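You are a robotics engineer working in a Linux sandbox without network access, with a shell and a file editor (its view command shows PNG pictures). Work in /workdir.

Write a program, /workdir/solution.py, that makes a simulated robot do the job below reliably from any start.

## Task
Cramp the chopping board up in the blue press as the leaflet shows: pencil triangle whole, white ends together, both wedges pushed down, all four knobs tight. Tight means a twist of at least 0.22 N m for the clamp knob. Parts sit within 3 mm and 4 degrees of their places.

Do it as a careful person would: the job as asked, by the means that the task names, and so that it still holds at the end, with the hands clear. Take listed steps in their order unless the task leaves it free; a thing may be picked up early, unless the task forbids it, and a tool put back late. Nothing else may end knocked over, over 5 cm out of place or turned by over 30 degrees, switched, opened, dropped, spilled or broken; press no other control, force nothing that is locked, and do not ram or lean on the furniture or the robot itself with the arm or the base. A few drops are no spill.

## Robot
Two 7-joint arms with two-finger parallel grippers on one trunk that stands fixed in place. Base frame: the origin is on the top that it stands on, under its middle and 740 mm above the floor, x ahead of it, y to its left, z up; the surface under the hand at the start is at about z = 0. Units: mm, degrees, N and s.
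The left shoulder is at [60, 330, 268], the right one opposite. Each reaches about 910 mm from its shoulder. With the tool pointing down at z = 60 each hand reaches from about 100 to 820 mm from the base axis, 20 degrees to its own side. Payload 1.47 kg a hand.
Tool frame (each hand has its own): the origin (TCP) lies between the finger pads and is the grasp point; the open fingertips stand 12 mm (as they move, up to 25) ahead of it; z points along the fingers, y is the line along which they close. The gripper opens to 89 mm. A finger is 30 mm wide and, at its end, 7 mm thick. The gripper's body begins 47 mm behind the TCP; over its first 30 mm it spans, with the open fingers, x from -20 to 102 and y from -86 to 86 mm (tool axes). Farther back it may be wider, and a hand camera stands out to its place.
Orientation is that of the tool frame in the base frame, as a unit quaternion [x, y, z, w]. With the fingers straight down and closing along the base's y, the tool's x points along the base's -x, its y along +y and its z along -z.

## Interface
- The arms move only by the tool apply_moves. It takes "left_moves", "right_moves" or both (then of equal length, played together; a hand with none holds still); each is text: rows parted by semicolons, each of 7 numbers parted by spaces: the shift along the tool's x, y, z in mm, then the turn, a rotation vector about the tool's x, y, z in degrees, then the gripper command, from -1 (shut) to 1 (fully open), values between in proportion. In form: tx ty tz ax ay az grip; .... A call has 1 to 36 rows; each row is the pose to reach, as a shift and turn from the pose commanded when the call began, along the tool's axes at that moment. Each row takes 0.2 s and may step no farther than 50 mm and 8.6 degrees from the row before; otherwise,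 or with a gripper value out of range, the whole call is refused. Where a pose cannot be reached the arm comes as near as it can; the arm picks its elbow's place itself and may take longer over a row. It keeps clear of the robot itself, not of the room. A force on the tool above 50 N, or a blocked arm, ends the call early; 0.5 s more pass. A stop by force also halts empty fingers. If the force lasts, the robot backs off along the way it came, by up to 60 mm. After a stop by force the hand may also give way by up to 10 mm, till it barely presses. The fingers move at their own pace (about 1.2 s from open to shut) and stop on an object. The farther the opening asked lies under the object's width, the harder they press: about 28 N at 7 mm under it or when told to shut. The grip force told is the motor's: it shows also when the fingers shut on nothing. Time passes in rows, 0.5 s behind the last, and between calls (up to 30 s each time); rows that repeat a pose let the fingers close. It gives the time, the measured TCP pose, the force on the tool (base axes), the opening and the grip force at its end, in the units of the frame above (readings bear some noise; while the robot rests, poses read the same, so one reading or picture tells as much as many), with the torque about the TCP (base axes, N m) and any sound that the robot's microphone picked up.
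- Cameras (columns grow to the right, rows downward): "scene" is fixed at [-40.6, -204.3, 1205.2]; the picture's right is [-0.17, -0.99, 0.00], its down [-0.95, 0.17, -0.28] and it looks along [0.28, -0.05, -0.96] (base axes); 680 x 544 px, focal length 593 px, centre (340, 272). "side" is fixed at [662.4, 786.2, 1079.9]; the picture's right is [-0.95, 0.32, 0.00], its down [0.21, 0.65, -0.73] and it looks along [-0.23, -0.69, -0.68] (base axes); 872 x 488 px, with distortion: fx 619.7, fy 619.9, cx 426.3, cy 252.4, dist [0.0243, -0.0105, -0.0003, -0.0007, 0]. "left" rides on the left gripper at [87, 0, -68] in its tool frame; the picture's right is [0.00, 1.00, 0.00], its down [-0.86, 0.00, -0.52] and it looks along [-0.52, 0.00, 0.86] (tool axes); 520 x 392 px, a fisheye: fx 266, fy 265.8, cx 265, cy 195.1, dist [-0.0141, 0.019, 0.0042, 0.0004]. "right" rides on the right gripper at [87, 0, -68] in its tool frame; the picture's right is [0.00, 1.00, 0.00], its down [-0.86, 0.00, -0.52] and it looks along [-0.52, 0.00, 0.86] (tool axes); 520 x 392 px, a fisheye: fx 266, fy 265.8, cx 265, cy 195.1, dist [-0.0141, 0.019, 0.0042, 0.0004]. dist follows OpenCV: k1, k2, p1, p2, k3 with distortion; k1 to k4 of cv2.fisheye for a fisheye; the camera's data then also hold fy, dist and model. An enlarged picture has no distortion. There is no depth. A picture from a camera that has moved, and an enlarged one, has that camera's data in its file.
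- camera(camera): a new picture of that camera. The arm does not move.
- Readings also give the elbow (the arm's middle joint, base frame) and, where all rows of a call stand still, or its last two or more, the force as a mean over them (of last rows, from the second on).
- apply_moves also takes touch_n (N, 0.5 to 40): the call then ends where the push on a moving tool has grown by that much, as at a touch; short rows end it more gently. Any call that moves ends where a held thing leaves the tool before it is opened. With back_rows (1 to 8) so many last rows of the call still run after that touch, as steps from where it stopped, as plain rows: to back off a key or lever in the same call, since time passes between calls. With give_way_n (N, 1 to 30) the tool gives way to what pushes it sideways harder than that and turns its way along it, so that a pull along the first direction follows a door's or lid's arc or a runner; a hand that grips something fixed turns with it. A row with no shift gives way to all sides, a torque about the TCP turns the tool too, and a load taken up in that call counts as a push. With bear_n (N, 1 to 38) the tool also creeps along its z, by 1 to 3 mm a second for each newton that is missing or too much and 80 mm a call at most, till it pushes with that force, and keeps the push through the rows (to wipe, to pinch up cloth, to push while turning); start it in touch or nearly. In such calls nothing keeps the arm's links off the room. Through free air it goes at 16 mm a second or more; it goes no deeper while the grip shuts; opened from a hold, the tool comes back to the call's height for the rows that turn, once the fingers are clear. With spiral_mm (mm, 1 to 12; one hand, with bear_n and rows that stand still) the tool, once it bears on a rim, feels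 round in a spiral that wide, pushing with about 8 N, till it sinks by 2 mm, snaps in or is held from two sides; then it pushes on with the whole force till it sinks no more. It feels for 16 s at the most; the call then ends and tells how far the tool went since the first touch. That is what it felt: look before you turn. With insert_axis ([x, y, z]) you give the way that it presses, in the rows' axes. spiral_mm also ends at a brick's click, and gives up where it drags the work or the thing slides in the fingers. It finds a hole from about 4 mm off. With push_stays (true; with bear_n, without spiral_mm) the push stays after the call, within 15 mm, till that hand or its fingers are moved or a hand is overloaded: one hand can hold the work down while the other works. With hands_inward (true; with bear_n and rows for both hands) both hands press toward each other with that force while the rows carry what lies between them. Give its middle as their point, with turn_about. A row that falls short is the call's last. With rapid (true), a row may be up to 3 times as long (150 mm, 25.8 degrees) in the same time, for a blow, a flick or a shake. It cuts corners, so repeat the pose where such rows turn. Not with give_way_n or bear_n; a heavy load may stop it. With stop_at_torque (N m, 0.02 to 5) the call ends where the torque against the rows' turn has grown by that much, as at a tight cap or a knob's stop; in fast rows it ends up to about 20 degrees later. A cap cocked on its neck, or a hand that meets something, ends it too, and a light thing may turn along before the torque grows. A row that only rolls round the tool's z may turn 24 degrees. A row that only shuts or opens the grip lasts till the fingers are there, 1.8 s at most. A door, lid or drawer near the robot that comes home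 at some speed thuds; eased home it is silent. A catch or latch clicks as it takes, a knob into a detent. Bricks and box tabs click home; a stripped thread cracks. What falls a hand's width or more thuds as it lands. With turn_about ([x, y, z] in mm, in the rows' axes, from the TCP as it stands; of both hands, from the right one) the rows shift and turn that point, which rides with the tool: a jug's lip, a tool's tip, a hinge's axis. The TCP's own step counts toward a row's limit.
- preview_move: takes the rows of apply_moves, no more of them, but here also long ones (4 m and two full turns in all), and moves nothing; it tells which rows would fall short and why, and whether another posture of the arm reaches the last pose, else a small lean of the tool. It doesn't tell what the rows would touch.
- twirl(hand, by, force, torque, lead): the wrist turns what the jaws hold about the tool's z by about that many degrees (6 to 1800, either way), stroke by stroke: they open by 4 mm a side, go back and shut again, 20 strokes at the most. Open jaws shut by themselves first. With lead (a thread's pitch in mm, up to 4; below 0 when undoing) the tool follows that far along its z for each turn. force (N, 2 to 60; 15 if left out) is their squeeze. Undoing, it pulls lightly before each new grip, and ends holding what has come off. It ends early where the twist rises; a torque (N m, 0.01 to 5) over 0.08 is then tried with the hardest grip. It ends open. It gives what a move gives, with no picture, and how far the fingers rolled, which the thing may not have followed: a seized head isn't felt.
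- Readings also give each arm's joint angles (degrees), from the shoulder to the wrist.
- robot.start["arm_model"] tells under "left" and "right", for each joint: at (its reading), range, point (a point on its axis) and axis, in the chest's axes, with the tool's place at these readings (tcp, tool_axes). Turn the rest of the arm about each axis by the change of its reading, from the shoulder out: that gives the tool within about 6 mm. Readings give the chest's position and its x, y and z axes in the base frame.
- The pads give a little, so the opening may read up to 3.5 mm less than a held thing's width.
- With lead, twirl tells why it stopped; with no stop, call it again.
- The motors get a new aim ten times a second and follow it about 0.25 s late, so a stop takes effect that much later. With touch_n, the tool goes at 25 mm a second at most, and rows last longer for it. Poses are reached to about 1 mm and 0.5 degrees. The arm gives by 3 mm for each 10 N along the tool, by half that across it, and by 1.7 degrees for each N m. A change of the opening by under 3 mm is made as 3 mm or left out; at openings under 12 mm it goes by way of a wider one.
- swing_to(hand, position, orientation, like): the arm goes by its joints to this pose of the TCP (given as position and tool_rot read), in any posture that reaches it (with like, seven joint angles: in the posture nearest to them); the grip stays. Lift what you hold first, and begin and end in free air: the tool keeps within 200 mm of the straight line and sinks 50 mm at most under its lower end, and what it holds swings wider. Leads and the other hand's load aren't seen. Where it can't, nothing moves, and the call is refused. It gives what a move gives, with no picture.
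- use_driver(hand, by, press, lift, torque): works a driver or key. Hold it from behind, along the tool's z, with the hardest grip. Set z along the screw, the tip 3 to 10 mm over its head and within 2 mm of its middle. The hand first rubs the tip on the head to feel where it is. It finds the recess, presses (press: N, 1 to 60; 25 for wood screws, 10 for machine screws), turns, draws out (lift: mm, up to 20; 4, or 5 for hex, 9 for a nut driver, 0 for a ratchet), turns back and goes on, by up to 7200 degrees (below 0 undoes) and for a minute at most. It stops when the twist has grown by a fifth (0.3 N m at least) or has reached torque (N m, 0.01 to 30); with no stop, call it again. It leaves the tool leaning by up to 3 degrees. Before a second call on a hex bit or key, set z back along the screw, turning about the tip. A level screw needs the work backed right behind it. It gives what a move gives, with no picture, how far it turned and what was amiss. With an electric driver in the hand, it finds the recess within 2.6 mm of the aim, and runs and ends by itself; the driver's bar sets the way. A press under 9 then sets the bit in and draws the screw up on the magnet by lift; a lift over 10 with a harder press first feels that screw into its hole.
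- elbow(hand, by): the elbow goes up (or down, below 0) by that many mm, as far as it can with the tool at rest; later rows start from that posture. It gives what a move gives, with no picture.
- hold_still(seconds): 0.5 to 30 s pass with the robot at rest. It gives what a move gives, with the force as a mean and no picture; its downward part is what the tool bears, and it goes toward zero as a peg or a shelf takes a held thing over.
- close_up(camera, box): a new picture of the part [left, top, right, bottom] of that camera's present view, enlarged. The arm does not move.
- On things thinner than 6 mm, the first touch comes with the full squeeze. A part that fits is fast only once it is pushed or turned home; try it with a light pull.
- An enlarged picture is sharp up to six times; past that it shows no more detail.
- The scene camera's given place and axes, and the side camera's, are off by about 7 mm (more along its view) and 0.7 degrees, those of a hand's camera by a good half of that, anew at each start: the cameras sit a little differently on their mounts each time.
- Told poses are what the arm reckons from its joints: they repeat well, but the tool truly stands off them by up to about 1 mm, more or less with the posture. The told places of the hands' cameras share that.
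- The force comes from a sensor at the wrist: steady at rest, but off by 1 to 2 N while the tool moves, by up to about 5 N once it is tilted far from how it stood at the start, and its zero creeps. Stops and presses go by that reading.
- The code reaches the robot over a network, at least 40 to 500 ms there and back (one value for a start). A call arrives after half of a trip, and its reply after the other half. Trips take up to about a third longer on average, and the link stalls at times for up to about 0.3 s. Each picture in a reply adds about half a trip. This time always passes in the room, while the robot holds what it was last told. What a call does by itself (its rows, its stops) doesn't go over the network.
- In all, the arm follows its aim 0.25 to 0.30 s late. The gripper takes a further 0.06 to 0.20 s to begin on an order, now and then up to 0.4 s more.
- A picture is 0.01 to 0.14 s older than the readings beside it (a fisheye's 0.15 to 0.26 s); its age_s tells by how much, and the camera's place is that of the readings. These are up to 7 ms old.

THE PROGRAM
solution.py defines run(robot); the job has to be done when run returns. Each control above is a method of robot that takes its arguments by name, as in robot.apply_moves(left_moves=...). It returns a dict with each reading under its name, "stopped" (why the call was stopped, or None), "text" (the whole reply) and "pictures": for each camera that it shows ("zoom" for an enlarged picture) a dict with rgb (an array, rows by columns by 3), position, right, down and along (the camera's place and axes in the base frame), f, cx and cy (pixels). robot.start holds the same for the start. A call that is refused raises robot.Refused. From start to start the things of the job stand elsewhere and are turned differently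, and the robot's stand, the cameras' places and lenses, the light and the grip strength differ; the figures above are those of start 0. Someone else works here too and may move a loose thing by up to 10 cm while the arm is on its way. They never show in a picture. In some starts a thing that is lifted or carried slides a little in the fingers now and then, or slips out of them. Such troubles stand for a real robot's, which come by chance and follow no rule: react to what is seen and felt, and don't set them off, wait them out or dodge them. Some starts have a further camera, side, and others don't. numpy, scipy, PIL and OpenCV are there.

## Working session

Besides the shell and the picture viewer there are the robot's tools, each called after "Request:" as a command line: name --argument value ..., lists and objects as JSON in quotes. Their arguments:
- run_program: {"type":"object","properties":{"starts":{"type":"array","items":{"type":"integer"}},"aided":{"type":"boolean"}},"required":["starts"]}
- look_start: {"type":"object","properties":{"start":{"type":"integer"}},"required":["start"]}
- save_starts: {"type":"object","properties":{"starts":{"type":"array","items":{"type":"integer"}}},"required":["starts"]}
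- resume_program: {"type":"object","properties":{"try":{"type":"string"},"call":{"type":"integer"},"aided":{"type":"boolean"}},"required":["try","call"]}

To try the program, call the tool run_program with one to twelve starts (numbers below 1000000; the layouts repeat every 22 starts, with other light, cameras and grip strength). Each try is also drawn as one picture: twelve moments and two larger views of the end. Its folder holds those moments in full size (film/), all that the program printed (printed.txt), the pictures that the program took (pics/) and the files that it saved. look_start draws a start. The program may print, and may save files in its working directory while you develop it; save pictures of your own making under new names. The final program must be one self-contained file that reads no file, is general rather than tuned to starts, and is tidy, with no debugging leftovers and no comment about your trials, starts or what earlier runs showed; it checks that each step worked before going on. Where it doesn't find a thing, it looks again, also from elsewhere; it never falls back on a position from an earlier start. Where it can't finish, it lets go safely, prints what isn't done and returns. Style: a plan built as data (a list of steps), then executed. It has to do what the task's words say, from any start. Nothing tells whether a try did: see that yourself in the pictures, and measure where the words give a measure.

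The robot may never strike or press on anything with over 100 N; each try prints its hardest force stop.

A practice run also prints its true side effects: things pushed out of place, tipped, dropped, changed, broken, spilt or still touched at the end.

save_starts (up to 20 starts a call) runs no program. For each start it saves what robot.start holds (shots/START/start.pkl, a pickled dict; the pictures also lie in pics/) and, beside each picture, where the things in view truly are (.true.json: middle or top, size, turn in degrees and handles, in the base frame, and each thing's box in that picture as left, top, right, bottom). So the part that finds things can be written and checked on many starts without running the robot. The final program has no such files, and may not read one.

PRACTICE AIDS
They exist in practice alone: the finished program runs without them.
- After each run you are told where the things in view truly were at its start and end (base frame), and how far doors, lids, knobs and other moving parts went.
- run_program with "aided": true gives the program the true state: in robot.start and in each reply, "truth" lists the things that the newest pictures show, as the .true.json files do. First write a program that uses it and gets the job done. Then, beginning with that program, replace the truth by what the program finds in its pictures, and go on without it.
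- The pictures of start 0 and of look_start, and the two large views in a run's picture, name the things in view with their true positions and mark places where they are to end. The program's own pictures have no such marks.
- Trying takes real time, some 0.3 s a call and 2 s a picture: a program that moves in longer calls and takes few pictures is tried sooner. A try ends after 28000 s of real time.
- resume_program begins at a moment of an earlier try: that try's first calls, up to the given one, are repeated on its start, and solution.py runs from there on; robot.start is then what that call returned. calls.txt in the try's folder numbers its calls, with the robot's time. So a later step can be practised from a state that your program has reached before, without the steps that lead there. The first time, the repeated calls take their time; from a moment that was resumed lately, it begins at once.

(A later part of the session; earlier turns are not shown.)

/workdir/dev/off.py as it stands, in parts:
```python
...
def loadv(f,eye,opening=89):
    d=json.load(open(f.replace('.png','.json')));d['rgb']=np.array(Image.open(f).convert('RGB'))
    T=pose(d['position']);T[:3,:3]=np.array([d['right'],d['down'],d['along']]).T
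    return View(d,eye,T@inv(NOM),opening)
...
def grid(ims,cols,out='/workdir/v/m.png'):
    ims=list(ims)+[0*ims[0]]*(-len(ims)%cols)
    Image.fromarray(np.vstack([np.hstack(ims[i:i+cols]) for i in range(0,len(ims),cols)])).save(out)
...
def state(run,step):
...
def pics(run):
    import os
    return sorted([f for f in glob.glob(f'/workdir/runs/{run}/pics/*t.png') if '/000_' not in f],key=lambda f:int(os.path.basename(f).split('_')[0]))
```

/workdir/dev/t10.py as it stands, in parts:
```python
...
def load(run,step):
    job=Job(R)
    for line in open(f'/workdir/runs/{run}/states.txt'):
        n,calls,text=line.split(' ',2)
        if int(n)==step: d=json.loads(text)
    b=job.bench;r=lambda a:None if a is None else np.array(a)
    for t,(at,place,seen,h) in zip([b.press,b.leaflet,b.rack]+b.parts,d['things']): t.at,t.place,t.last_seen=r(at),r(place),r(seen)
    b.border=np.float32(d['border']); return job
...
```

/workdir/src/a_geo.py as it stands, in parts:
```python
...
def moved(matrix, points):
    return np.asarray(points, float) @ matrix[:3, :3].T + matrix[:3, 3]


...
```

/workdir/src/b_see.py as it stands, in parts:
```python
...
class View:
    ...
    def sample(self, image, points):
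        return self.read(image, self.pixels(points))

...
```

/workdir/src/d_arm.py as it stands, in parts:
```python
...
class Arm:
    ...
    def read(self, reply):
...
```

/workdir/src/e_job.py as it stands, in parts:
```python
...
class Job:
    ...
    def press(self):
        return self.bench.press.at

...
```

```bash
cd /workdir; awk '/^#308 /,/^#380 /' runs/026_start17/printed.txt | cut -c1-150 | sed 's/y-\?[0-9.]* t[0-9.]*)//g' | head -90
```

```text
#308 t636 ===== 12 push both wedges down {} real702
#308 t636 >> push_down(wedge(281.7,-405.8,50.9 )
#309   travel(right (281.7,-412.8,135.1 ) -> None err[-0.2 -0.1  0.2] q[ -6. -43. -20. 167. -11.  57.  76.]
#310   grip(right 0) -> None | (281.6,-412.8,135.4  f[ 0.1  0.5 -0.3] m[-7  3  0] w0.0
#311   feel(right (281.7,-409.7,97.2  2 1.50) -> True | (282.1,-411.8,116.8  f[0.1 0.2 0.2] m[-3  1  0] w0.0
#312   shift(right [-0.3  1.  -2.5]) -> None | (282.2,-411.3,116.8  f[-1.6 -0.7  6.2] m[-2  2  0] w0.0
#313   shift(right [-0.7  0.5 -2.5]) -> None | (282.3,-411.4,116.7  f[-3.8  0.3 11.7] m[-3  8  3] w0.0
#314   shift(right [-1.2  0.8 -2.5]) -> None | (282.4,-411.0,116.8  f[-1.5 -0.8 14.1] m[-2  1  2] w0.0
#315   shift(right [-0.8  0.3 -2.5]) -> None | (282.4,-411.3,116.8  f[-2.4  0.9 20.3] m[ 3 -1  4] w0.0
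#316   shift(right [-1.   0.8 -2.5]) -> None | (282.4,-411.1,116.6  f[-2.1  0.3 23.5] m[ 8 -1  5] w0.0
#317   shift(right [-0.9  0.6 -2.5]) -> None | (282.4,-411.1,116.5  f[-1.4  1.4 27.7] m[9 6 3] w0.0
#318   shift(right [-0.8  0.8 -2.5]) -> None | (282.4,-410.1,115.1  f[-3.6  2.5 32.6] m[21  8  4] w0.0
#319   shift(right [-1.2  0.3 -2.5]) -> None | (282.2,-410.1,114.7  f[-1.   4.2 35.6] m[23  0  0] w0.0
#320   shift(right [-0.5  0.6 -1.4]) -> None | (282.1,-409.1,113.6  f[-0.9  4.9 36. ] m[25  3  1] w0.0
#321   shift(right [-0.5  0.1 -1.4]) -> None | (282.0,-409.0,113.2  f[ 0.1  5.9 37.4] m[27 -5 -2] w0.0
#322   shift(right [-0.2  0.2 -1.4]) -> None | (281.9,-409.1,112.6  f[-0.7  6.7 39.9] m[32 -5  0] w0.0
#323   shift(right [-0.3  0.4 -1.4]) -> None | (282.1,-407.4,110.5  f[ 0.8  7.7 38.1] m[25  1  1] w0.0
#324   shift(right [-0.1 -0.5 -1.4]) -> None | (282.0,-407.6,110.1  f[ 0.1 10.3 41.3] m[36  4 -2] w0.0
#325   shift(right [-0.2  0.1 -1.4]) -> None | (281.8,-408.0,109.8  f[-0.6 10.9 43.2] m[41  6 -1] w0.0
#326   shift(right [-0.2  0.5  0. ]) -> None | (281.8,-407.9,109.4  f[-0.4 11.1 42.5] m[39  2 -1] w0.0
#327   shift(right [-0.1  0.5  0. ]) -> None | (281.8,-407.1,108.6  f[ 0.8  9.3 39.2] m[31  4 -3] w0.0
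#328   shift(right [ 0.1 -0.4 -1.4]) -> None | (281.8,-406.9,108.1  f[-1.  11.7 43.1] m[35  2 -1] w0.0
#329   shift(right [-0.3 -0.1  0. ]) -> None | (281.6,-407.0,107.7  f[ 2.9 13.7 40.6] m[50 -5 -3] w0.0
#330   shift(right [ 0.7  0.4 -1.4]) -> None | (281.7,-406.7,107.2  f[-0.8 12.3 43.1] m[42  2 -3] w0.0
#331   shift(right [-0.2 -0.1  0. ]) -> None | (281.6,-406.7,106.6  f[-1.  14.5 44.3] m[47  0 -3] w0.0
#332   shift(right [-0.1  0.3  0. ]) -> None | (281.6,-406.6,106.3  f[-0.6 14.6 43.1] m[49  1 -3] w0.0
#333   shift(right [ 8.  -1.9 20.7]) -> None | (280.9,-406.1,106.1  f[-0.1  0.1 -0.3] m[-2 -3  0] w0.0
#334   push_down(wedge(281.7,-405.8,50.9 ) -> 0.89 
    elbow {'hand': 'right', 'by': 250} [-25.7, -28.2, -16.7, 152.6, 8.1, 67.8, -133.6]
#337   travel(right (281.7,-464.3,166.3 ) -> None err[0.5 0.2 0.1] q[ -26.  -28.  -17.  153.    8.   68. -134.]
#338   look(right) ->  pic52
#338   inspect(wedge(281.7,-405.8,50.9  (-34.0,-136.5,50.9  0.35) -> None [ 1.2 -1.2  0.   0.2] sup 1.00 0.64 0.75 1.00 0.35 0
#338 t677 >> push_down(wedge(349.7,-405.8,50.9 )
    elbow {'hand': 'right', 'by': 250} [-42.5, -26.2, 24.2, 155.9, 19.0, 51.9, 57.1]
#341   travel(right (349.7,-412.9,135.1 ) -> None err[ 0.5  0.5 -0.1] q[-42. -26.  24. 156.  19.  52.  57.]
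#342   grip(right 0) -> None | (350.3,-412.3,135.1  f[-0.4  0.3 -0.2] m[-4 -6 -1] w0.0
#343   feel(right (349.7,-409.7,97.2  2 1.50) -> True | (350.1,-411.4,117.6  f[0.  0.3 0.3] m[-2  0  0] w0.0
#344   shift(right [-0.3  0.7 -2.5]) -> None | (350.6,-411.2,117.5  f[-1.1 -1.1  4. ] m[-2  2 -2] w0.0
#345   shift(right [-0.8  0.3 -2.5]) -> None | (350.6,-412.1,117.0  f[-0.6 -0.5  9.7] m[-11   3  -3] w0.0
#346   shift(right [-0.7  1.1 -2.5]) -> None | (350.7,-412.0,116.2  f[-1.  -1.9 12.6] m[-10   7  -2] w0.0
#347   shift(right [-0.9  0.7 -2.5]) -> None | (350.7,-411.9,115.7  f[-1.4 -3.3 15.5] m[-12   3   1] w0.0
#348   shift(right [-1.   0.4 -2.5]) -> None | (350.6,-411.6,114.9  f[-0.6 -4.8 16.8] m[-22   2   4] w0.0
#349   shift(right [-0.7 -0.2 -2.5]) -> None | (350.6,-412.7,113.2  f[-1.2 -5.5 19.1] m[-18   3   5] w0.0
#350   shift(right [-0.8  0.5 -2.5]) -> None | (350.5,-413.0,111.7  f[-0.3 -7.7 20.4] m[-25   8   4] w0.0
#351   shift(right [-0.6  0.2 -2.5]) -> None | (350.6,-413.5,110.2  f[ 0.  -9.1 21.7] m[-20   4   4] w0.0
#352   shift(right [-0.6  0.3 -2.5]) -> None | (350.5,-413.8,108.9  f[  1.4 -10.5  22.9] m[-30   3   5] w0.0
#353   shift(right [-0.3  0.2 -2.5]) -> None | (350.7,-414.0,107.2  f[ -0.1 -12.3  24.9] m[-36   1   7] w0.0
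#354   shift(right [-0.7  0.  -2.5]) -> None | (349.6,-413.3,102.4  f[  0.8 -10.3  20.6] m[-26   1   4] w0.0
#355   shift(right [ 6.8 -6.2 12.3]) -> None | (349.2,-412.9,102.3  f[ 0.1  0.2 -0.1] m[-3  1 -1] w0.0
#356   push_down(wedge(349.7,-405.8,50.9 ) -> -2.91 
#357   travel(right (291.2,-405.8,166.3 ) -> None err[ 0.3 -0.3 -0.6] q[-22. -69.  -3. 180.   7.  51. -27.]
#358   look(right) ->  pic53
#358   inspect(wedge(349.7,-405.8,50.9  (34.0,-136.5,50.9  0.35) -> None [1.7 0.5 0.  0.3] sup 1.00 1.00 0.63 0.82 0.37 0.43 0
#358 t710 >> push_down(wedge(283.0,-407.0,50.9 )
#359   travel(right (281.7,-412.8,135.1 ) -> None err[-0.3  0.4  0.1] q[-44. -44.  21. 167.  22.  59.  50.]
#360   grip(right 0) -> None | (281.4,-412.4,135.2  f[0.2 0.5 0.2] m[-7  2  0] w0.0
#362   feel(right (281.7,-409.7,97.2  2 1.50) -> True | (282.1,-410.0,105.7  f[-0.5  0.4 -0.1] m[-6 -8  0] w0.0
#363   shift(right [-0.3 -0.2 -1.5]) -> None | (281.7,-410.0,105.7  f[1.1 0.8 2.4] m[-4 -6 -1] w0.0
#364   shift(right [ 0.3 -0.1 -1.5]) -> None | (281.7,-410.1,105.6  f[-2.8  1.5  8.3] m[11  0 -1] w0.0
#365   shift(right [-0.4  0.1 -1.4]) -> None | (281.8,-410.1,105.6  f[-4.1  2.3 11.2] m[11  5  1] w0.0
#366   shift(right [-0.8  0.2 -1.4]) -> None | (281.8,-410.1,105.5  f[-3.9  3.6 15.4] m[16  7  2] w0.0
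#367   shift(right [-0.7  0.5 -1.4]) -> None | (281.8,-410.1,105.5  f[-2.7  4.2 17.1] m[18  4  2] w0.0
#368   shift(right [-0.5  0.6 -1.4]) -> None | (281.9,-409.9,105.4  f[-2.1  1.4 18. ] m[13 -1  2] w0.0
#369   shift(right [-0.4 -0.1 -1.4]) -> None | (282.0,-409.8,105.3  f[-2.6  2.1 20.3] m[14  4  2] w0.0
#370   shift(right [-0.6 -0.  -1.4]) -> None | (282.2,-409.5,105.0  f[-2.   3.  23.7] m[29  3  3] w0.0
#371   shift(right [-0.6 -0.1 -1.4]) -> None | (282.2,-409.6,104.7  f[-3.4  6.6 27.5] m[37  6  2] w0.0
#372   shift(right [-0.9  0.7 -1.4]) -> None | (282.2,-409.4,103.9  f[-1.5  5.1 27.2] m[29  1 -1] w0.0
#373   shift(right [ 4.9 -1.  12.4]) -> None | (281.9,-409.3,104.1  f[-1.  -0.1  1.2] m[-1 -9  0] w0.0
#374   push_down(wedge(283.0,-407.0,50.9 ) -> -1.11 
#374 t736 >> push_down(wedge(351.5,-405.4,50.9 )
#375   travel(right (349.7,-412.9,135.1 ) -> None err[ 0.8  0.5 -0.3] q[-45. -27.  26. 156.  21.  52.  56.]
#376   grip(right 0) -> None | (350.5,-412.4,134.6  f[-0.2 -0.2  0. ] m[ 2 -4  0] w0.0
#378   feel(right (349.7,-409.7,97.2  2 1.50) -> True | (349.7,-409.7,102.4  f[-0.3  0.   0.5] m[ 0 -2  0] w0.0
#379   shift(right [0. 0. 0.]) -> None | (349.7,-409.7,102.4  f[0.1 0.  0.1] m[-1  0  1] w0.0
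#380   push_down(wedge(351.5,-405.4,50.9 ) -> -2.81 
```

```bash
cd /workdir; awk '/^#326 /,/^#402 /' runs/026_start24/printed.txt | cut -c1-150 | sed 's/y-\?[0-9.]* t[0-9.]*)//g' | head -90
```

```text
#326 t696 ===== 12 push both wedges down {} real742
#326 t696 >> push_down(wedge(349.7,-406.2,50.9 )
#327   travel(right (349.7,-413.2,135.1 ) -> None err[ 0.2  0.5 -0.5] q[ -4. -25. -15. 157.  -2.  49.  74.]
#328   grip(right 0) -> None | (349.8,-412.7,134.5  f[0.3 0.2 0.2] m[-4  5  2] w0.0
#329   feel(right (349.7,-410.0,97.2  2 1.50) -> True | (350.1,-411.7,119.1  f[0.8 0.3 0.6] m[-5 11  2] w0.0
#330   shift(right [-0.3  0.7 -2.5]) -> None | (350.3,-411.8,119.0  f[-1.2  0.6  5.1] m[-3 14  4] w0.0
#331   shift(right [-0.8  0.8 -2.5]) -> None | (350.3,-411.8,119.0  f[-1.  -0.1 10.2] m[-5 15  2] w0.0
#332   shift(right [-0.8  0.7 -2.5]) -> None | (350.5,-411.5,118.9  f[-2.7 -1.  14.3] m[-7 23  4] w0.0
#333   shift(right [-1.3  0.3 -2.5]) -> None | (350.6,-411.4,118.7  f[-2.4 -0.4 19.3] m[-5 22  3] w0.0
#334   shift(right [-1.3  0.3 -2.5]) -> None | (350.7,-411.3,118.5  f[-2.5  0.3 22.8] m[-1 21  3] w0.0
#335   shift(right [-1.4  0.4 -2.5]) -> None | (350.3,-410.8,118.0  f[ 0.5  1.1 25.8] m[ 7 20  4] w0.0
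#336   shift(right [-0.5  0.2 -2.5]) -> None | (350.1,-410.4,117.8  f[-1.5  2.1 30.3] m[ 8 18  0] w0.0
#337   shift(right [-0.8  0.1 -2.5]) -> None | (350.2,-410.6,117.5  f[-1.4  3.1 34.2] m[11 19  1] w0.0
#338   shift(right [-0.8  0.5 -2.5]) -> None | (350.1,-410.3,116.7  f[-1.9  3.2 37.1] m[11 18  1] w0.0
#339   shift(right [-0.8  0.3 -1.4]) -> None | (350.4,-409.3,116.0  f[-1.1  4.2 38.1] m[12 13 -1] w0.0
#340   shift(right [-0.9 -0.2 -1.4]) -> None | (350.4,-409.2,115.6  f[-0.4  5.8 40.2] m[22  6  0] w0.0
#341   shift(right [-0.8  0.  -1.4]) -> None | (350.4,-409.2,115.1  f[-1.1  7.  42.5] m[21 12  1] w0.0
#342   shift(right [-0.9  0.3 -1.4]) -> None | (350.3,-409.0,114.7  f[-0.2  7.8 44. ] m[25  7  1] w0.0
#343   shift(right [-0.6  0.3  0. ]) -> None | (350.0,-408.7,114.3  f[ 2.3  8.3 42.6] m[26  3  0] w0.0
#344   shift(right [ 0.1  0.2 -1.4]) -> None | (349.9,-408.2,113.8  f[ 2.7  8.4 42.7] m[27  4  0] w0.0
#345   shift(right [ 0.2 -0.1  0. ]) -> None | (349.7,-407.9,113.3  f[ 2.9 11.  42.9] m[33  0 -1] w0.0
#346   shift(right [0.4 0.2 0. ]) -> None | (349.9,-407.5,112.9  f[ 1.4 10.  42.4] m[29  4  1] w0.0
#347   shift(right [-0.  -0.3 -1.4]) -> None | (349.7,-407.3,112.4  f[ 1.  13.  44.6] m[37  6  0] w0.0
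#348   shift(right [0.  0.2 0. ]) -> None | (349.7,-407.3,111.9  f[ 1.5 12.6 43.3] m[41  5  1] w0.0
#349   shift(right [0.1 0.1 0. ]) -> None | (349.8,-406.8,111.0  f[ 1.7 10.5 41.8] m[35  7  1] w0.0
#350   shift(right [ 0.1 -0.7 -1.4]) -> None | (349.7,-407.6,110.2  f[ 1.1 13.1 44.2] m[43  9  0] w0.0
#351   shift(right [10.7 -0.3 23.4]) -> None | (349.6,-406.8,110.2  f[ 0.9  0.2 -0.1] m[-4 13  2] w0.0
#352   push_down(wedge(349.7,-406.2,50.9 ) -> 4.99 
    elbow {'hand': 'right', 'by': 250} [-3.9, -73.7, -27.4, 178.6, -25.4, 54.9, -5.3]
#354   travel(right (291.2,-406.2,166.3 ) -> None err[ 0.3 -0.   0.3] q[ -4. -74. -27. 179. -25.  55.  -5.]
#355   look(right) ->  pic53
#355   inspect(wedge(349.7,-406.2,50.9  (34.0,-136.5,50.9  0.35) -> None [ 1.4 -3.6 -0.6  0.5] sup 0.65 0.65 0.37 0.51 0.11 0.
#355 t736 >> push_down(wedge(281.7,-406.2,50.9 )
    elbow {'hand': 'right', 'by': 250} [-3.9, -73.7, -27.4, 178.6, -25.4, 54.9, -5.3]
#357   travel(right (281.7,-413.2,135.1 ) -> None err[ 0.   0.6 -0.2] q[-15. -42.  -9. 167.  -2.  56.  69.]
#358   grip(right 0) -> None | (281.7,-412.6,134.9  f[ 0.4  0.6 -0.1] m[-10   7   1] w0.0
#359   feel(right (281.7,-410.1,97.2  2 1.50) -> True | (281.6,-411.5,116.6  f[0.9 0.1 0.4] m[ 1 14  2] w0.0
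#360   shift(right [ 0.   0.5 -2.5]) -> None | (281.8,-411.3,116.6  f[-1.1 -1.2  4.4] m[-4 18  2] w0.0
#361   shift(right [-0.5  0.1 -2.5]) -> None | (282.3,-411.2,116.5  f[-4.2 -0.5 11.1] m[ 1 23  4] w0.0
#362   shift(right [-1.5  0.2 -2.5]) -> None | (282.3,-411.4,116.4  f[ 0.1  1.7 13.8] m[ 5 16  2] w0.0
#363   shift(right [-0.6  0.8 -2.5]) -> None | (282.4,-411.4,116.4  f[-3.8  0.7 20.9] m[ 7 23  3] w0.0
#364   shift(right [-1.5  0.6 -2.5]) -> None | (282.3,-411.5,116.3  f[-1.   2.3 23.8] m[12 20  3] w0.0
#365   shift(right [-0.8  1.  -2.5]) -> None | (282.4,-411.4,116.2  f[-2.   1.8 29.7] m[14 26  3] w0.0
#366   shift(right [-1.1  0.8 -2.5]) -> None | (282.4,-410.9,115.8  f[-2.1  1.3 33. ] m[13 22  3] w0.0
#367   shift(right [-1.1  0.4 -2.5]) -> None | (282.4,-410.6,115.3  f[-2.1  2.3 37. ] m[18 22  2] w0.0
#368   shift(right [-1.1  0.4 -1.4]) -> None | (282.3,-410.4,114.8  f[-0.9  3.6 38.6] m[19 22 -1] w0.0
#369   shift(right [-0.8  0.5 -1.4]) -> None | (282.1,-410.2,114.4  f[ 0.9  4.5 39.8] m[22 17  1] w0.0
#370   shift(right [-0.3  0.5 -1.4]) -> None | (281.9,-409.7,114.2  f[-0.1  5.5 42.3] m[24 15  2] w0.0
#371   shift(right [-0.4  0.4 -1.4]) -> None | (281.8,-408.6,111.8  f[ 0.9  7.9 40. ] m[25  1  0] w0.0
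#372   shift(right [-0.1  0.1 -1.4]) -> None | (281.8,-408.1,110.5  f[ 0.9  8.  40.7] m[34  7  0] w0.0
#373   shift(right [-0.1 -0.3 -1.4]) -> None | (281.8,-408.1,110.2  f[-0.1  8.8 43.5] m[33 16  1] w0.0
#374   shift(right [-0.3 -0.1  0. ]) -> None | (281.7,-408.0,109.6  f[ 0.4  8.4 42.4] m[38 13  1] w0.0
#375   shift(right [-0.1 -0.2 -1.4]) -> None | (281.5,-409.0,109.0  f[ 2.2  8.7 41.7] m[39  8  0] w0.0
#376   shift(right [ 0.4  0.5 -1.4]) -> None | (280.3,-408.2,103.2  f[ 2.1  3.4 32.1] m[34  2 -1] w0.0
#377   shift(right [ 8.5 -2.9 17.8]) -> None | (280.3,-407.8,103.2  f[0.7 1.  0.9] m[-6 10  2] w0.0
#378   push_down(wedge(281.7,-406.2,50.9 ) -> -2.01 
    elbow {'hand': 'right', 'by': 250} [-15.9, -30.1, -26.0, 152.7, 3.3, 67.2, -128.9]
#381   travel(right (281.7,-464.7,166.3 ) -> None err[ 0.7  0.9 -0.1] q[ -16.  -30.  -26.  153.    3.   67. -129.]
#382   look(right) ->  pic54
#382   inspect(wedge(281.7,-406.2,50.9  (-34.0,-136.5,50.9  0.35) -> None [ 0.8 -0.2  0.   0. ] sup 1.00 0.71 0.76 1.00 0.44 0
#382 t780 >> push_down(wedge(351.0,-409.7,50.3 )
#384   travel(right (349.7,-413.2,135.1 ) -> None err[0.  0.2 0.1] q[-41. -26.  22. 156.  18.  51.  58.]
#385   grip(right 0) -> None | (349.7,-413.0,135.2  f[0.5 0.  0.1] m[-1  8  2] w0.0
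#386   feel(right (349.7,-410.0,97.2  2 1.50) -> True | (350.0,-410.8,109.9  f[0.5 0.6 0.4] m[-11   6   2] w0.0
#387   shift(right [-0.2  0.1 -2.5]) -> None | (349.8,-411.0,109.9  f[0.7 1.4 4.3] m[-4 10  2] w0.0
#388   shift(right [-0.1  0.4 -2.5]) -> None | (349.9,-411.1,109.8  f[-2.8  2.7 11.9] m[ 6 13  2] w0.0
#389   shift(right [-0.8  0.7 -2.5]) -> None | (350.2,-410.9,109.7  f[-2.9  1.3 15.5] m[ 9 17  4] w0.0
#390   shift(right [-1.1  0.3 -2.5]) -> None | (350.4,-410.7,109.0  f[-3.5  3.1 20.9] m[16 19  3] w0.0
#391   shift(right [-1.3  0.5 -2.5]) -> None | (350.4,-410.3,108.4  f[-1.6  4.6 23.6] m[20 19  2] w0.0
#392   shift(right [-0.9  0.5 -2.5]) -> None | (350.4,-409.6,106.5  f[-0.9  4.2 23.1] m[27 17  2] w0.0
#393   shift(right [-0.8 -0.1 -2.3]) -> None | (350.2,-409.3,105.0  f[ 0.8  6.6 25.3] m[26 15  1] w0.0
#394   shift(right [-0.3  0.2 -1.4]) -> None | (349.9,-409.1,102.2  f[ 0.2  4.3 23.5] m[23 10  1] w0.0
#395   shift(right [ 5.4 -0.9 11. ]) -> None | (348.6,-409.1,102.3  f[0.6 0.1 0.5] m[-3  9  2] w0.0
#396   push_down(wedge(351.0,-409.7,50.3 ) -> -2.91 
#396 t806 >> push_down(wedge(282.5,-406.4,50.9 )
#397   travel(right (281.7,-413.2,135.1 ) -> None err[ 0.2  1.1 -0.2] q[-39. -43.  16. 167.  18.  58.  53.]
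#398   grip(right 0) -> None | (282.1,-412.2,134.9  f[0.6 0.1 0.4] m[-3  9  2] w0.0
#400   feel(right (281.7,-410.1,97.2  2 1.50) -> True | (282.3,-410.3,102.7  f[0.8 0.4 1.2] m[ 2 13  3] w0.0
#401   shift(right [0. 0. 0.]) -> None | (282.3,-410.3,102.7  f[ 1.  -0.2  0.3] m[ 2 14  3] w0.0
#402   push_down(wedge(282.5,-406.4,50.9 ) -> -2.51 
```

View /workdir/runs/026_start17/film.png

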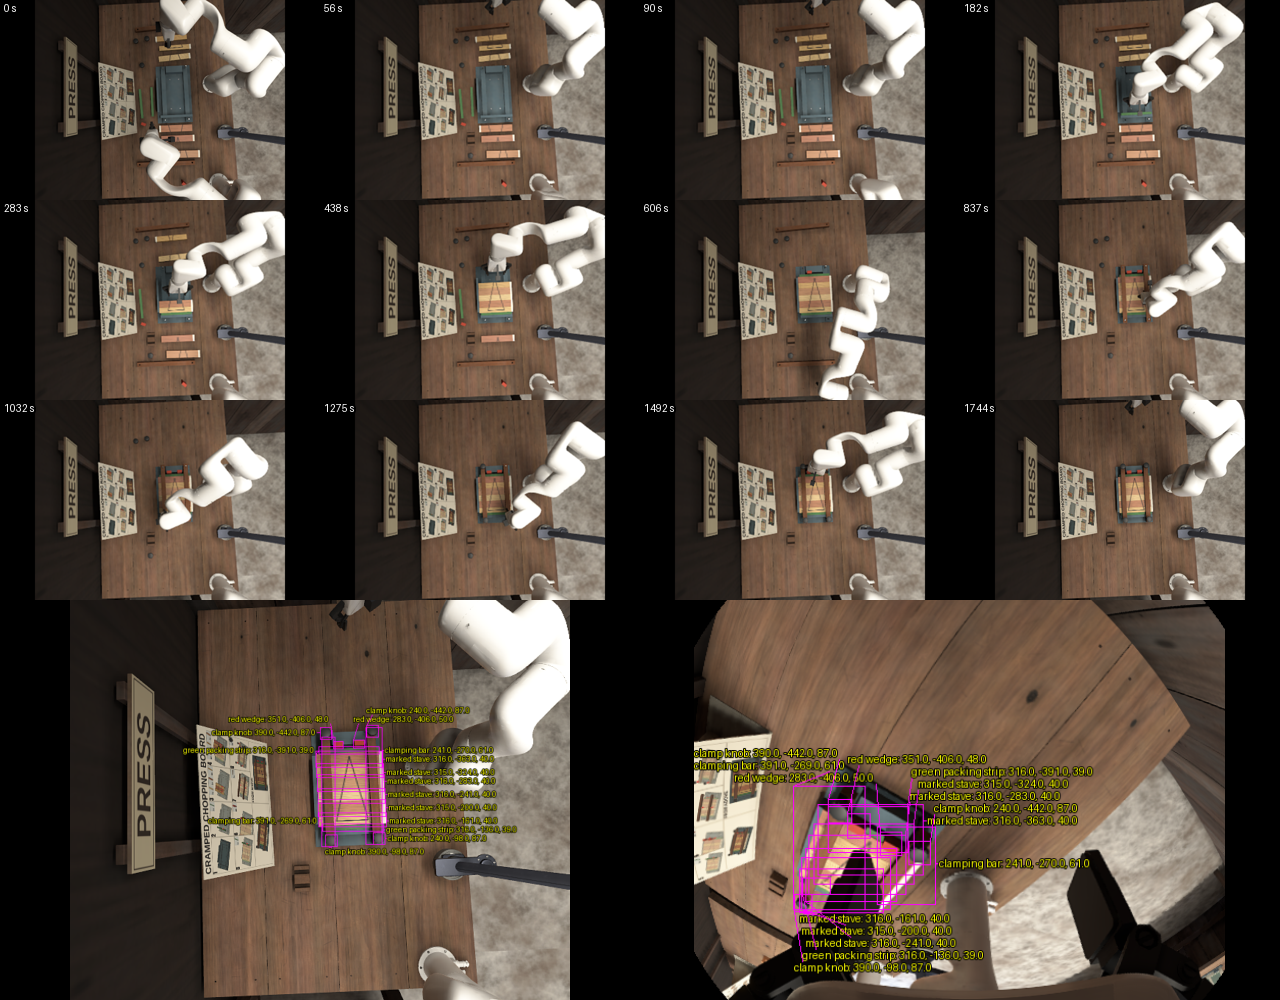

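```bash
cd /workdir; for s in 24 35 17 18 19; do echo == $s; awk '/===== 7 /,/===== 10 /' runs/026_start$s/printed.txt | grep -E 'inspect|shove.*->' | sed -E 's/\(([a-z]+ ?[0-9]?)\(.*\) ->/ \1 /' | cut -c1-70; done; awk '/===== 10 /,/===== 11 /' runs/026_start17/printed.txt | tail -22 | cut -c1-190
```

```text
== 24
#234   shove stave 6  -0.81 
#237   inspect stave 6  None [0.3 0.4 0.  0. ] sup 0.99 0.99 0.57 0.99
#257   shove strip  -0.60 
#263   shove strip  -0.33 
#265   inspect strip  None [1.9 0.1 0.  0. ] sup 0.96 0.96 0.54 0.98 0
#267   inspect strip  None [2.3 0.  0.  0. ] sup 0.94 0.94 0.24 0.97 0
#275   inspect strip  None [-0.3  0.1  0.   0.1] sup 0.99 0.99 0.29 1.
#277   inspect stave 6  None [0.7 0.4 0.  0. ] sup 0.99 0.99 0.37 0.99
#279   inspect stave 5  None [0.2 0.1 0.  0. ] sup 0.84 0.80 0.48 0.80
#281   inspect stave 4  None [-0.  -0.3  0.   0.2] sup 0.76 0.71 0.51 
#283   inspect stave 3  None [ 0.6 -0.3  0.   0. ] sup 0.78 0.78 0.66 
#285   inspect stave 2  None [0.4 0.  0.  0.2] sup 0.81 0.82 0.56 0.82
#287   inspect stave 1  None [-0.1 -0.2  0.   0. ] sup 0.95 0.95 0.49 
#289   inspect strip  None [ 0.1 -1.1  0.   0.1] sup 1.00 1.00 0.04 1.
== 35
#222   shove stave 6  -1.81 
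#225   inspect stave 6  None [-0.1 -0.   0.   0.1] sup 0.98 0.98 0.51 
#245   shove strip  -1.42 
#252   shove strip  -1.36 
#254   inspect strip  None [-0.1 -0.3  0.   0.1] sup 0.92 0.92 0.24 0.
#256   inspect strip  None [-0.1 -0.2  0.   0.1] sup 0.92 0.92 0.27 0.
#258   inspect stave 6  None [ 0.5 -0.1  0.   0.1] sup 0.98 0.98 0.35 
#260   inspect stave 5  None [ 1.  -1.   0.   0.3] sup 0.83 0.83 0.43 
#262   inspect stave 4  None [0.3 0.5 0.  0.1] sup 0.62 0.62 0.40 0.91
#264   inspect stave 3  None [ 1.4 -0.2  0.   0.3] sup 0.76 0.77 0.49 
#266   inspect stave 2  None [ 0.9 -0.3  0.   0.1] sup 0.78 0.82 0.53 
#268   inspect stave 1  None [ 0.7 -0.2  0.   0.1] sup 0.97 0.97 0.51 
#270   inspect strip  None [ 0.3 -1.   0.   0. ] sup 1.00 1.00 0.00 1.
== 17
#218   shove stave 6  -0.29 
#221   inspect stave 6  None [0.4 0.2 0.  0. ] sup 0.98 0.98 0.55 0.98
#241   shove strip  0.36 
#247   shove strip  0.06 
#250   inspect strip  None [0.3 0.2 0.  0.1] sup 0.74 0.74 0.26 0.74 0
#252   inspect strip  None [ 0.3 -1.   0.   0.7] sup 0.72 0.74 0.29 0.
#254   inspect stave 6  None [0.3 0.4 0.  0.1] sup 0.98 0.98 0.39 0.98
#256   inspect stave 5  None [0.2 0.1 0.  0.1] sup 0.81 0.81 0.44 0.77
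#258   inspect stave 4  None [0.4 0.6 0.  0. ] sup 0.74 0.71 0.42 0.89
#260   inspect stave 3  None [0.7 0.1 0.  0.2] sup 0.70 0.69 0.44 0.76
#262   inspect stave 2  None [0.  0.  0.  0.1] sup 0.79 0.79 0.52 0.79
#264   inspect stave 1  None [0.6 0.3 0.  0.1] sup 0.96 0.96 0.48 0.96
#266   inspect strip  None [ 0.5 -0.8  0.   0.1] sup 0.99 0.99 0.06 0.
== 18
#219   shove stave 6  -0.54 
#222   inspect stave 6  None [0.  0.3 0.  0. ] sup 0.98 0.98 0.43 0.99
#243   shove strip  -0.65 
#249   shove strip  -0.43 
#251   inspect strip  None [-0.4  0.2  0.   0. ] sup 0.99 0.99 0.52 0.
#253   inspect strip  None [-0.4  0.   0.   0. ] sup 1.00 1.00 0.53 1.
#255   inspect stave 6  None [0.3 0.5 0.  0. ] sup 0.99 0.99 0.25 0.99
#257   inspect stave 5  None [ 0.8 -0.2  0.   0.1] sup 0.84 0.82 0.27 
#259   inspect stave 4  None [0.4 0.7 0.  0.3] sup 0.82 0.70 0.35 0.86
#261   inspect stave 3  None [ 0.1 -0.4  0.   0.3] sup 0.70 0.70 0.44 
#263   inspect stave 2  None [ 0.3 -0.2  0.   0. ] sup 0.83 0.83 0.42 
#265   inspect stave 1  None [ 0.1 -0.   0.   0.1] sup 0.98 0.98 0.46 
#267   inspect strip  None [ -0.3 -15.1   0.    0.9] sup 0.92 0.92 1.0
== 19
#222   shove stave 6  -0.77 
#225   inspect stave 6  None [0.5 0.9 0.  0.1] sup 0.99 0.99 0.52 0.99
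#245   shove strip  -1.09 
#252   shove strip  -1.35 
#254   inspect strip  None [0.4 0.7 0.  0.1] sup 1.00 1.00 0.55 1.00 1
#256   inspect strip  None [0.5 0.7 0.  0.1] sup 1.00 1.00 0.55 1.00 1
#258   inspect stave 6  None [0.9 1.2 0.  0.1] sup 1.00 1.00 0.60 1.00
#260   inspect stave 5  None [0.7 1.  0.  0.3] sup 0.83 0.84 0.52 0.91
#262   inspect stave 4  None [0.8 1.3 0.  0.1] sup 0.76 0.72 0.54 0.80
#264   inspect stave 3  None [0.9 0.1 0.  0.2] sup 0.84 0.84 0.58 0.84
#266   inspect stave 2  None [0.2 0.4 0.  0. ] sup 0.95 0.95 0.53 0.95
#268   inspect stave 1  None [0.6 0.2 0.  0. ] sup 0.99 0.99 0.50 0.99
#270   inspect strip  None [ 1.2 -0.5  0.   0. ] sup 1.00 1.00 0.00 1.
#268   locate(right wedge(533.2,-77.5,30.0 y70.3 t0.0) 70.27) -> True wedge(533.7,-77.1,30.0 y68.2 t0.0)
#268 t560 >> pick_up(right wedge(533.7,-77.1,30.0 y68.2 t0.0) G[5.9 (533.7,-77.1,67.1 y68.2 t0.0) o50])
#269   travel(right (533.7,-77.1,97.1 y68.2 t0.0)) -> None err[-0.4 -0.6  0.2] q[ 14.  22.  15. 111.  -7.  47. -35.]
#270   grip(right 50.00) -> None | (533.2,-77.6,97.4 y68.1 t0.1) f[ 0.   0.4 -0.3] m[-6  1  0] w49.6
#271   feel(right (533.7,-77.1,67.1 y68.2 t0.0) 5 5) -> False | (533.5,-76.6,67.2 y68.1 t0.2) f[-0.1  0.3  0.1] m[-6 -2  0] w49.6
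#272   grip(right 0) -> None | (533.5,-76.6,67.3 y68.1 t0.1) f[ 0.1 -0.2  0.2] m[ 2 -1  0] w30.1
#272   lose(wedge(533.7,-77.1,30.0 y68.2 t0.0)) -> None 
#275   travel(right (349.7,-413.9,142.8 y-90.0 t4.8)) -> None err[-0.6  0.  -0.6] q[-15. -26.  -4. 156.   4.  51.  69.]
#276   look(right) ->  pic49
       check_hold Fit[s0.71 seen0.56 [-1.1 -0.1 -0.4 -0.4 -0. ]]
#276   check_hold(right) -> None hold(-1.7,-0.1,36.9 y-0.0 t0.4)[-0.   0.4  0. ]
#278   feel(right (349.6,-410.5,89.5 y-90.0 t4.3) 4 2) -> True | (350.3,-412.1,105.6 y-90.1 t4.4) f[-0.2  1.1  0.3] m[-8 -3  0] w30.1 part(34.6,-138.2,69.0 y-90.0 t4.8)
#279   shift(right [-0.5  1.1 -2.5]) -> None | (350.2,-411.7,105.6 y-90.1 t4.3) f[-0.3  0.1  3.7] m[-10   1   0] w30.1 part(34.5,-137.9,69.0 y-90.0 t4.7)
#280   shift(right [-0.4  0.6 -1.4]) -> None | (350.2,-411.7,105.6 y-90.1 t4.3) f[-2.1 -0.6  8.4] m[-3 12  1] w30.1 part(34.5,-137.9,69.0 y-90.0 t4.7)
#281   shift(right [-0.8  0.5 -1.4]) -> None | (349.9,-411.2,104.5 y-90.1 t4.2) f[-0.7  0.   8.9] m[-6  6  0] w30.1 part(34.5,-137.4,67.9 y-90.0 t4.7)
#282   shift(right [-0.3  0.3 -1.4]) -> None | (349.8,-410.7,103.9 y-90.1 t4.1) f[-1.  -0.6  9. ] m[-7  3 -1] w30.1 part(34.4,-137.0,67.3 y-90.0 t4.6)
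#283   shift(right [-0.3 -0.2 -1.4]) -> None | (350.0,-411.1,102.6 y-90.1 t4.2) f[-1.  -0.1  9.1] m[-3  0  0] w30.1 part(34.7,-137.4,66.0 y-90.0 t4.6)
#284   shift(right [-0.4  0.2 -1.4]) -> None | (349.7,-410.5,101.5 y-90.1 t4.2) f[0.2 0.3 9.3] m[-4 -4 -1] w30.1 part(34.4,-136.7,64.9 y-90.0 t4.7)
#285   shift(right [ 0.  -0.2 -1.4]) -> None | (349.8,-410.5,99.6 y-90.1 t4.2) f[0.5 0.2 9.6] m[-2 -5  1] w30.1 part(34.5,-136.7,63.0 y-90.0 t4.7)
#286   shift(right [ 2.2 -0.7  4.9]) -> None | (350.1,-410.6,99.5 y-90.1 t4.2) f[0.8 0.3 0.1] m[-10 -12  -1] w30.1 part(34.6,-136.8,62.9 y-90.0 t4.7)
#287   grip(right 40.10) -> None | (349.1,-410.5,99.5 y-90.1 t4.2) f[-0.2 -0.1 -0.1] m[ 3 -4 -1] w40.0
#288 t592 ===== 11 drive the front wedge {'x': -34} real663
```

```bash
cd /workdir; python3 - <<'P'
import json,glob
f=sorted(glob.glob('shots/0/pics/*scene*.true.json'))[0]
d=json.load(open(f))
for t in (d if isinstance(d,list) else d.get('things',d)):
    s=json.dumps(t)
    if any(k in s for k in ('press','wedge','rack','strip')): print(s[:400])
P
ls runs/026_start17/pics | grep png | sed -n '46,58p'; ls dev
```

```text
{"name": "green packing strip", "centre": [437.0, -165.0, 9.0], "size": [16.0, 200.0, 18.0], "yaw": -19.0, "tilt": 0, "foot_top_z": [0.0, 18.0], "box": [241, 214, 333, 235]}
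{"name": "red wedge", "centre": [589.0, 13.0, 30.0], "size": [18.0, 30.0, 60.0], "yaw": 21.0, "tilt": 0, "foot_top_z": [0.0, 60.0], "box": [185, 160, 206, 183]}
{"name": "green packing strip", "centre": [441.0, -428.0, 9.0], "size": [16.0, 200.0, 18.0], "yaw": 19.0, "tilt": 0, "foot_top_z": [0.0, 18.0], "box": [364, 179, 446, 227]}
{"name": "red wedge", "centre": [327.0, 264.0, 30.0], "size": [18.0, 30.0, 60.0], "yaw": -160.0, "tilt": 0, "foot_top_z": [0.0, 60.0], "box": [74, 295, 102, 314]}
298_right.png
300_right.png
302_right.png
304_right.png
306_right.png
308_right.png
310_right.png
319_right.png
334_right.png
344_right.png
384_right.png
404_right.png
430_right.png
_p.py
_q.py
_resume.py
_truth.py
_x.py
cam.py
col.py
e1.py
e2.py
e3.py
e4.py
e5.py
e6.py
e7.py
fitpress.py
fp2.py
hooks.py
off.py
press.json
sub.py
t1.py
t10.py
t11.py
t12.py
t13.py
t2.py
t3.py
t4.py
t5.py
t6.py
t7.py
t8.py
t9.py
t_plan.py
x_base.py
```

```bash
cd /workdir; ls runs/026_start17/pics | grep png | tr '\n' ' '; grep -n 'look(right)' runs/026_start17/printed.txt | tail -32 | cut -c1-40 | tr '\n' ' '; cat dev/off.py; sed -n 1,80p src/b_see.py
```

```text
000_left.png 000_right.png 000_scene.png 000_side.png 005_left.png 008_left.png 010_left.png 013_left.png 020_right.png 022_right.png 025_right.png 027_right.png 031_right.png 040_left.png 043_left.png 046_left.png 056_right.png 059_right.png 063_right.png 066_right.png 074_right.png 091_right.png 094_right.png 104_right.png 120_right.png 122_right.png 132_right.png 149_right.png 152_right.png 161_right.png 178_right.png 180_right.png 189_right.png 205_right.png 209_right.png 217_right.png 234_right.png 237_right.png 244_right.png 261_right.png 263_right.png 270_right.png 292_right.png 294_right.png 296_right.png 298_right.png 300_right.png 302_right.png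 304_right.png 306_right.png 308_right.png 310_right.png 319_right.png 334_right.png 344_right.png 384_right.png 404_right.png 430_right.png 448_right.png 450_right.png 472_right.png 484_right.png 494_right.png 510_right.png 518_right.png 567_right.png 575_right.png 624_right.png 633_right.png 683_right.png 691_right.png 258:#221   look(right) ->  pic36 263:#223   look(right) ->  pic37 273:#230   look(right) ->  pic38 293:#250   look(right) ->  pic39 297:#252   look(right) ->  pic40 300:#254   look(right) ->  pic41 303:#256   look(right) ->  pic42 306:#258   look(right) ->  pic43 309:#260   look(right) ->  pic44 312:#262   look(right) ->  pic45 315:#264   look(right) ->  pic46 318:#266   look(right) ->  pic47 323:#268   look(right) ->  pic48 332:#276   look(right) ->  pic49 348:#291   look(right) ->  pic50 358:#300   look(right) ->  pic51 397:#338   look(right) ->  pic52 418:#358   look(right) ->  pic53 445:#382   look(right) ->  pic54 462:#399   look(right) ->  pic55 467:#401   look(right) ->  pic56 487:#422   look(right) ->  pic57 499:#434   look(right) ->  pic58 508:#443   look(right) ->  pic59 526:#458   look(right) ->  pic60 535:#466   look(right) ->  pic61 580:#513   look(right) ->  pic62 589:#521   look(right) ->  pic63 634:#568   look(right) ->  pic64 644:#577   look(right) ->  pic65 690:#625   look(right) ->  pic66 699:#633   look(right) ->  pic67 import glob,json,sys,time,numpy as np,cv2
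from PIL import Image
exec(open('/workdir/src/a_geo.py').read()+open('/workdir/src/b_see.py').read()+open('/workdir/src/b_see2.py').read()+open('/workdir/src/c_bench.py').read())
np.set_printoptions(precision=2,suppress=True,linewidth=170)
NOM=pose((86.5,0,-68));NOM[:3,:3]=np.array([[0,1,0],[-.856,0,-.517],[-.517,0,.856]]).T
def loadv(f,eye,opening=89):
    d=json.load(open(f.replace('.png','.json')));d['rgb']=np.array(Image.open(f).convert('RGB'))
    T=pose(d['position']);T[:3,:3]=np.array([d['right'],d['down'],d['along']]).T
    return View(d,eye,T@inv(NOM),opening)
def load007(s):
    fs=[f for f in sorted(glob.glob(f'/workdir/runs/007_start{s}/pics/*t.png')) if '000_' not in f]
    E={'left':Eye(),'right':Eye()}
    V=[loadv(f,E['left' if 'left' in f else 'right']) for f in fs]
    E['right'].learn_tint(V[:3]);E['left'].learn_tint(V[6:8])
    return E,V
def draw(view,items,z=2,gam=.7):
    im=cv2.resize(np.uint8(255*(view.rgb/255)**gam),None,fx=z,fy=z,interpolation=cv2.INTER_CUBIC)
    for shape,at in items:
        m,d,w,_,_=outline(shape,view,at,())
        for p,t,ww in zip(m,d,w):
            a=(view.pixels(moved(at,[p]))[0]+.5)*z-.5
            cv2.circle(im,tuple(np.int32(a*8)),7,(255,255,0) if ww>.3 else (0,255,255),-1,cv2.LINE_AA,3)
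    return im
def grid(ims,cols,out='/workdir/v/m.png'):
    ims=list(ims)+[0*ims[0]]*(-len(ims)%cols)
    Image.fromarray(np.vstack([np.hstack(ims[i:i+cols]) for i in range(0,len(ims),cols)])).save(out)
def cal007(s):
    A=((0,800),(-1000,500))
    E,V=load007(s);S=V[:3]+V[6:8]
    sc,x,y,yaw=spot(plan_view('press',S,A,20),A,rectangle(234,389),np.arange(-30,31,2),1,(100,100))[0]
    P1,f=settle(PRESS,flat(x-7.5,y,0,yaw),V[:3],(9,7,5,3,2))
    for h,vs in (('right',V[:6]),('left',V[6:])): P2,f=calibrate(E[h],vs,P1)
    return E,V,P2
def ortho(v,c,h,half=70,k=3):
    x,y=np.meshgrid(np.arange(half,-half,-1/k),np.arange(half,-half,-1/k),indexing='ij')
    im=v.sample(v.rgb,np.stack([x+c[0],y+c[1],0*x+h],-1))
    im=np.uint8(255*(im/max(im.max(),1))**.6)
    for g in range(0,2*half+1,10):
        im[min(g*k,len(im)-1),:6]=255;im[:6,min(g*k,len(im)-1)]=255
    im[half*k,:14]=255;im[:14,half*k]=255
    return im
def state(run,step):
    for line in open(f'/workdir/runs/{run}/states.txt'):
        n,calls,text=line.split(' ',2)
        if int(n)==step: d=json.loads(text)
    b=Bench();r=lambda a:None if a is None else np.array(a)
    for t,(at,place,seen,h) in zip([b.press,b.leaflet,b.rack]+b.parts,d['things']): t.at,t.place,t.last_seen=r(at),r(place),r(seen)
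    b.border=np.float32(d['border']);E={}
    for s,(m,t) in zip(('left','right'),d['eyes']):
        E[s]=Eye();E[s].mount,E[s].tint,E[s].calibrated=r(m),r(t),True
    return b,E
def pics(run):
    import os
    return sorted([f for f in glob.glob(f'/workdir/runs/{run}/pics/*t.png') if '/000_' not in f],key=lambda f:int(os.path.basename(f).split('_')[0]))
# ---------------------------------------------------------------- seeing

class Eye:
    """What is known of one hand's camera: how it sits on its mount, and how it shows the bench's colour."""

    def __init__(self):
        self.mount, self.calibrated, self.tint = np.eye(4), False, None

    def learn_tint(self, views):
        grid = np.stack(np.meshgrid(np.arange(120, 700, 8), np.arange(-850, 350, 8), 0), -1).reshape(-1, 3)
        tints = np.concatenate([view.sample(view.tint, grid[view.shows(grid)]) for view in views])
        self.tint = np.median(tints, axis=0)
        for reach in (0.1, 0.06, 0.04):
            self.tint = tints[norm(tints - self.tint, axis=1) < reach].mean(0)


class View:
    """One picture of a hand's fisheye camera."""

    def __init__(self, picture, eye, tool, opening):
        self.eye, self.tool = eye, tool
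        self.rgb = picture["rgb"].astype(np.float32)
        self.focal = np.array([picture["f"], picture.get("fy", picture["f"])])
        self.centre = np.array([picture["cx"], picture["cy"]]) - 0.5
        self.bend = np.r_[np.array(picture["dist"], float)[3::-1], 1.0]
        u, _, v = np.linalg.svd(np.array([picture["right"], picture["down"], picture["along"]], float).T)
        self.told = pose(picture["position"])
        self.told[:3, :3] = u @ v
        self.smooth = cv2.GaussianBlur(self.rgb, (0, 0), 0.6)
        logs = np.log(cv2.GaussianBlur(self.rgb, (0, 0), 1.0) + 4)
        self.light, self.tint = logs.mean(2), logs[..., :2] - logs[..., 1:]
        self.free = self.free_of_hand(opening)
        self.colours = {}

    @property
    def at(self):
        return self.told @ self.eye.mount

    def lens(self, points):
        """The pixels of points that are given in the camera's frame."""
        x, y, z = np.moveaxis(points, -1, 0)
        off = np.sqrt(x * x + y * y) + 1e-9
        angle = np.minimum(np.arctan2(off, z), 1.5)
        scale = angle * np.polyval(self.bend.astype(x.dtype), angle * angle) / off
        return np.stack([way * scale * float(focal) + float(centre)
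                         for way, focal, centre in zip((x, y), self.focal, self.centre)], -1)

    def pixels(self, points):
        return self.lens(moved(inv(self.at), points))

    def free_of_hand(self, opening):
        rows, columns = self.light.shape
        y, x = np.mgrid[:rows, :columns]
        free = (np.hypot(x - self.centre[0], y - self.centre[1]) < 1.08 * self.focal[0]) & (y < 0.885 * rows)
        free &= (x > 2) & (x < columns - 3) & (y > 2)
        hand = np.zeros((rows, columns), np.uint8)
        for prism in gripper(opening).fingers.prisms:
            hull = cv2.convexHull(np.int32(self.pixels(moved(self.tool, prism.reshape(-1, 3)))))
            cv2.fillConvexPoly(hand, hull, 1)
        hand[int(0.83 * rows):, :columns // 2 - 40] = hand[int(0.83 * rows):, columns // 2 + 40:] = 1
        margin = 9 if self.eye.calibrated else 29
        return np.float32(free & (cv2.dilate(hand, np.ones((margin, margin), np.uint8)) == 0))

    @staticmethod
    def read(image, pixels):
        """The image's values at any array of pixels."""
        spots = np.float32(pixels).reshape(-1, 2)
        padded = np.vstack([spots, np.zeros((1000 - len(spots) % 1000, 2), np.float32)]).reshape(-1, 1000, 2)
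        values = cv2.remap(image, padded, None, cv2.INTER_LINEAR)
        return values.reshape(-1, *image.shape[2:])[:len(spots)].reshape(pixels.shape[:-1] + image.shape[2:])

    def sample(self, image, points):
        return self.read(image, self.pixels(points))

    def shows(self, points):
        return self.sample(self.free, points) > 0.99

    def cover(self, shape, at):
        """The mask of the pixels that a part covers."""
        mask = np.zeros(self.light.shape, np.uint8)
```

```bash
cd /workdir; cat > dev/_w.py <<'P'
exec(open('/workdir/dev/off.py').read())
run='026_start17'
b,E=state(run,12);fs=pics(run);P=b.press.at
ims=[]
for k in (36,39,40,52,54,59):
    v=loadv(fs[k-1],E['right']);print(k,fs[k-1],(inv(P)@v.at)[:3,3])
    x,y=np.meshgrid(np.arange(75,-75,-1/4),np.arange(-100,-200,-1/4),indexing='ij')
    im=v.sample(v.rgb,moved(P,np.stack([x,y,0*x+48],-1).reshape(-1,3)).reshape(*x.shape,3))
    im=np.uint8(255*(im/max(im.max(),1))**.6)
    for yy in (-114,-130,-142.5,-185): im[::6,int((-100-yy)*4)]=(255,255,0)
    ims.append(im)
grid(ims,3)
P
python3 dev/_w.py
```

```text
36 /workdir/runs/026_start17/pics/261_right.png [ -4.01 -91.62 260.69]
39 /workdir/runs/026_start17/pics/292_right.png [  -3.59 -120.51  260.3 ]
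40 /workdir/runs/026_start17/pics/294_right.png [  -5.2  -119.86  260.3 ]
52 /workdir/runs/026_start17/pics/384_right.png [ -37.99 -134.77  260.3 ]
54 /workdir/runs/026_start17/pics/430_right.png [  67.09 -467.32  360.6 ]
59 /workdir/runs/026_start17/pics/494_right.png [  36.22 -130.42  260.31]
```

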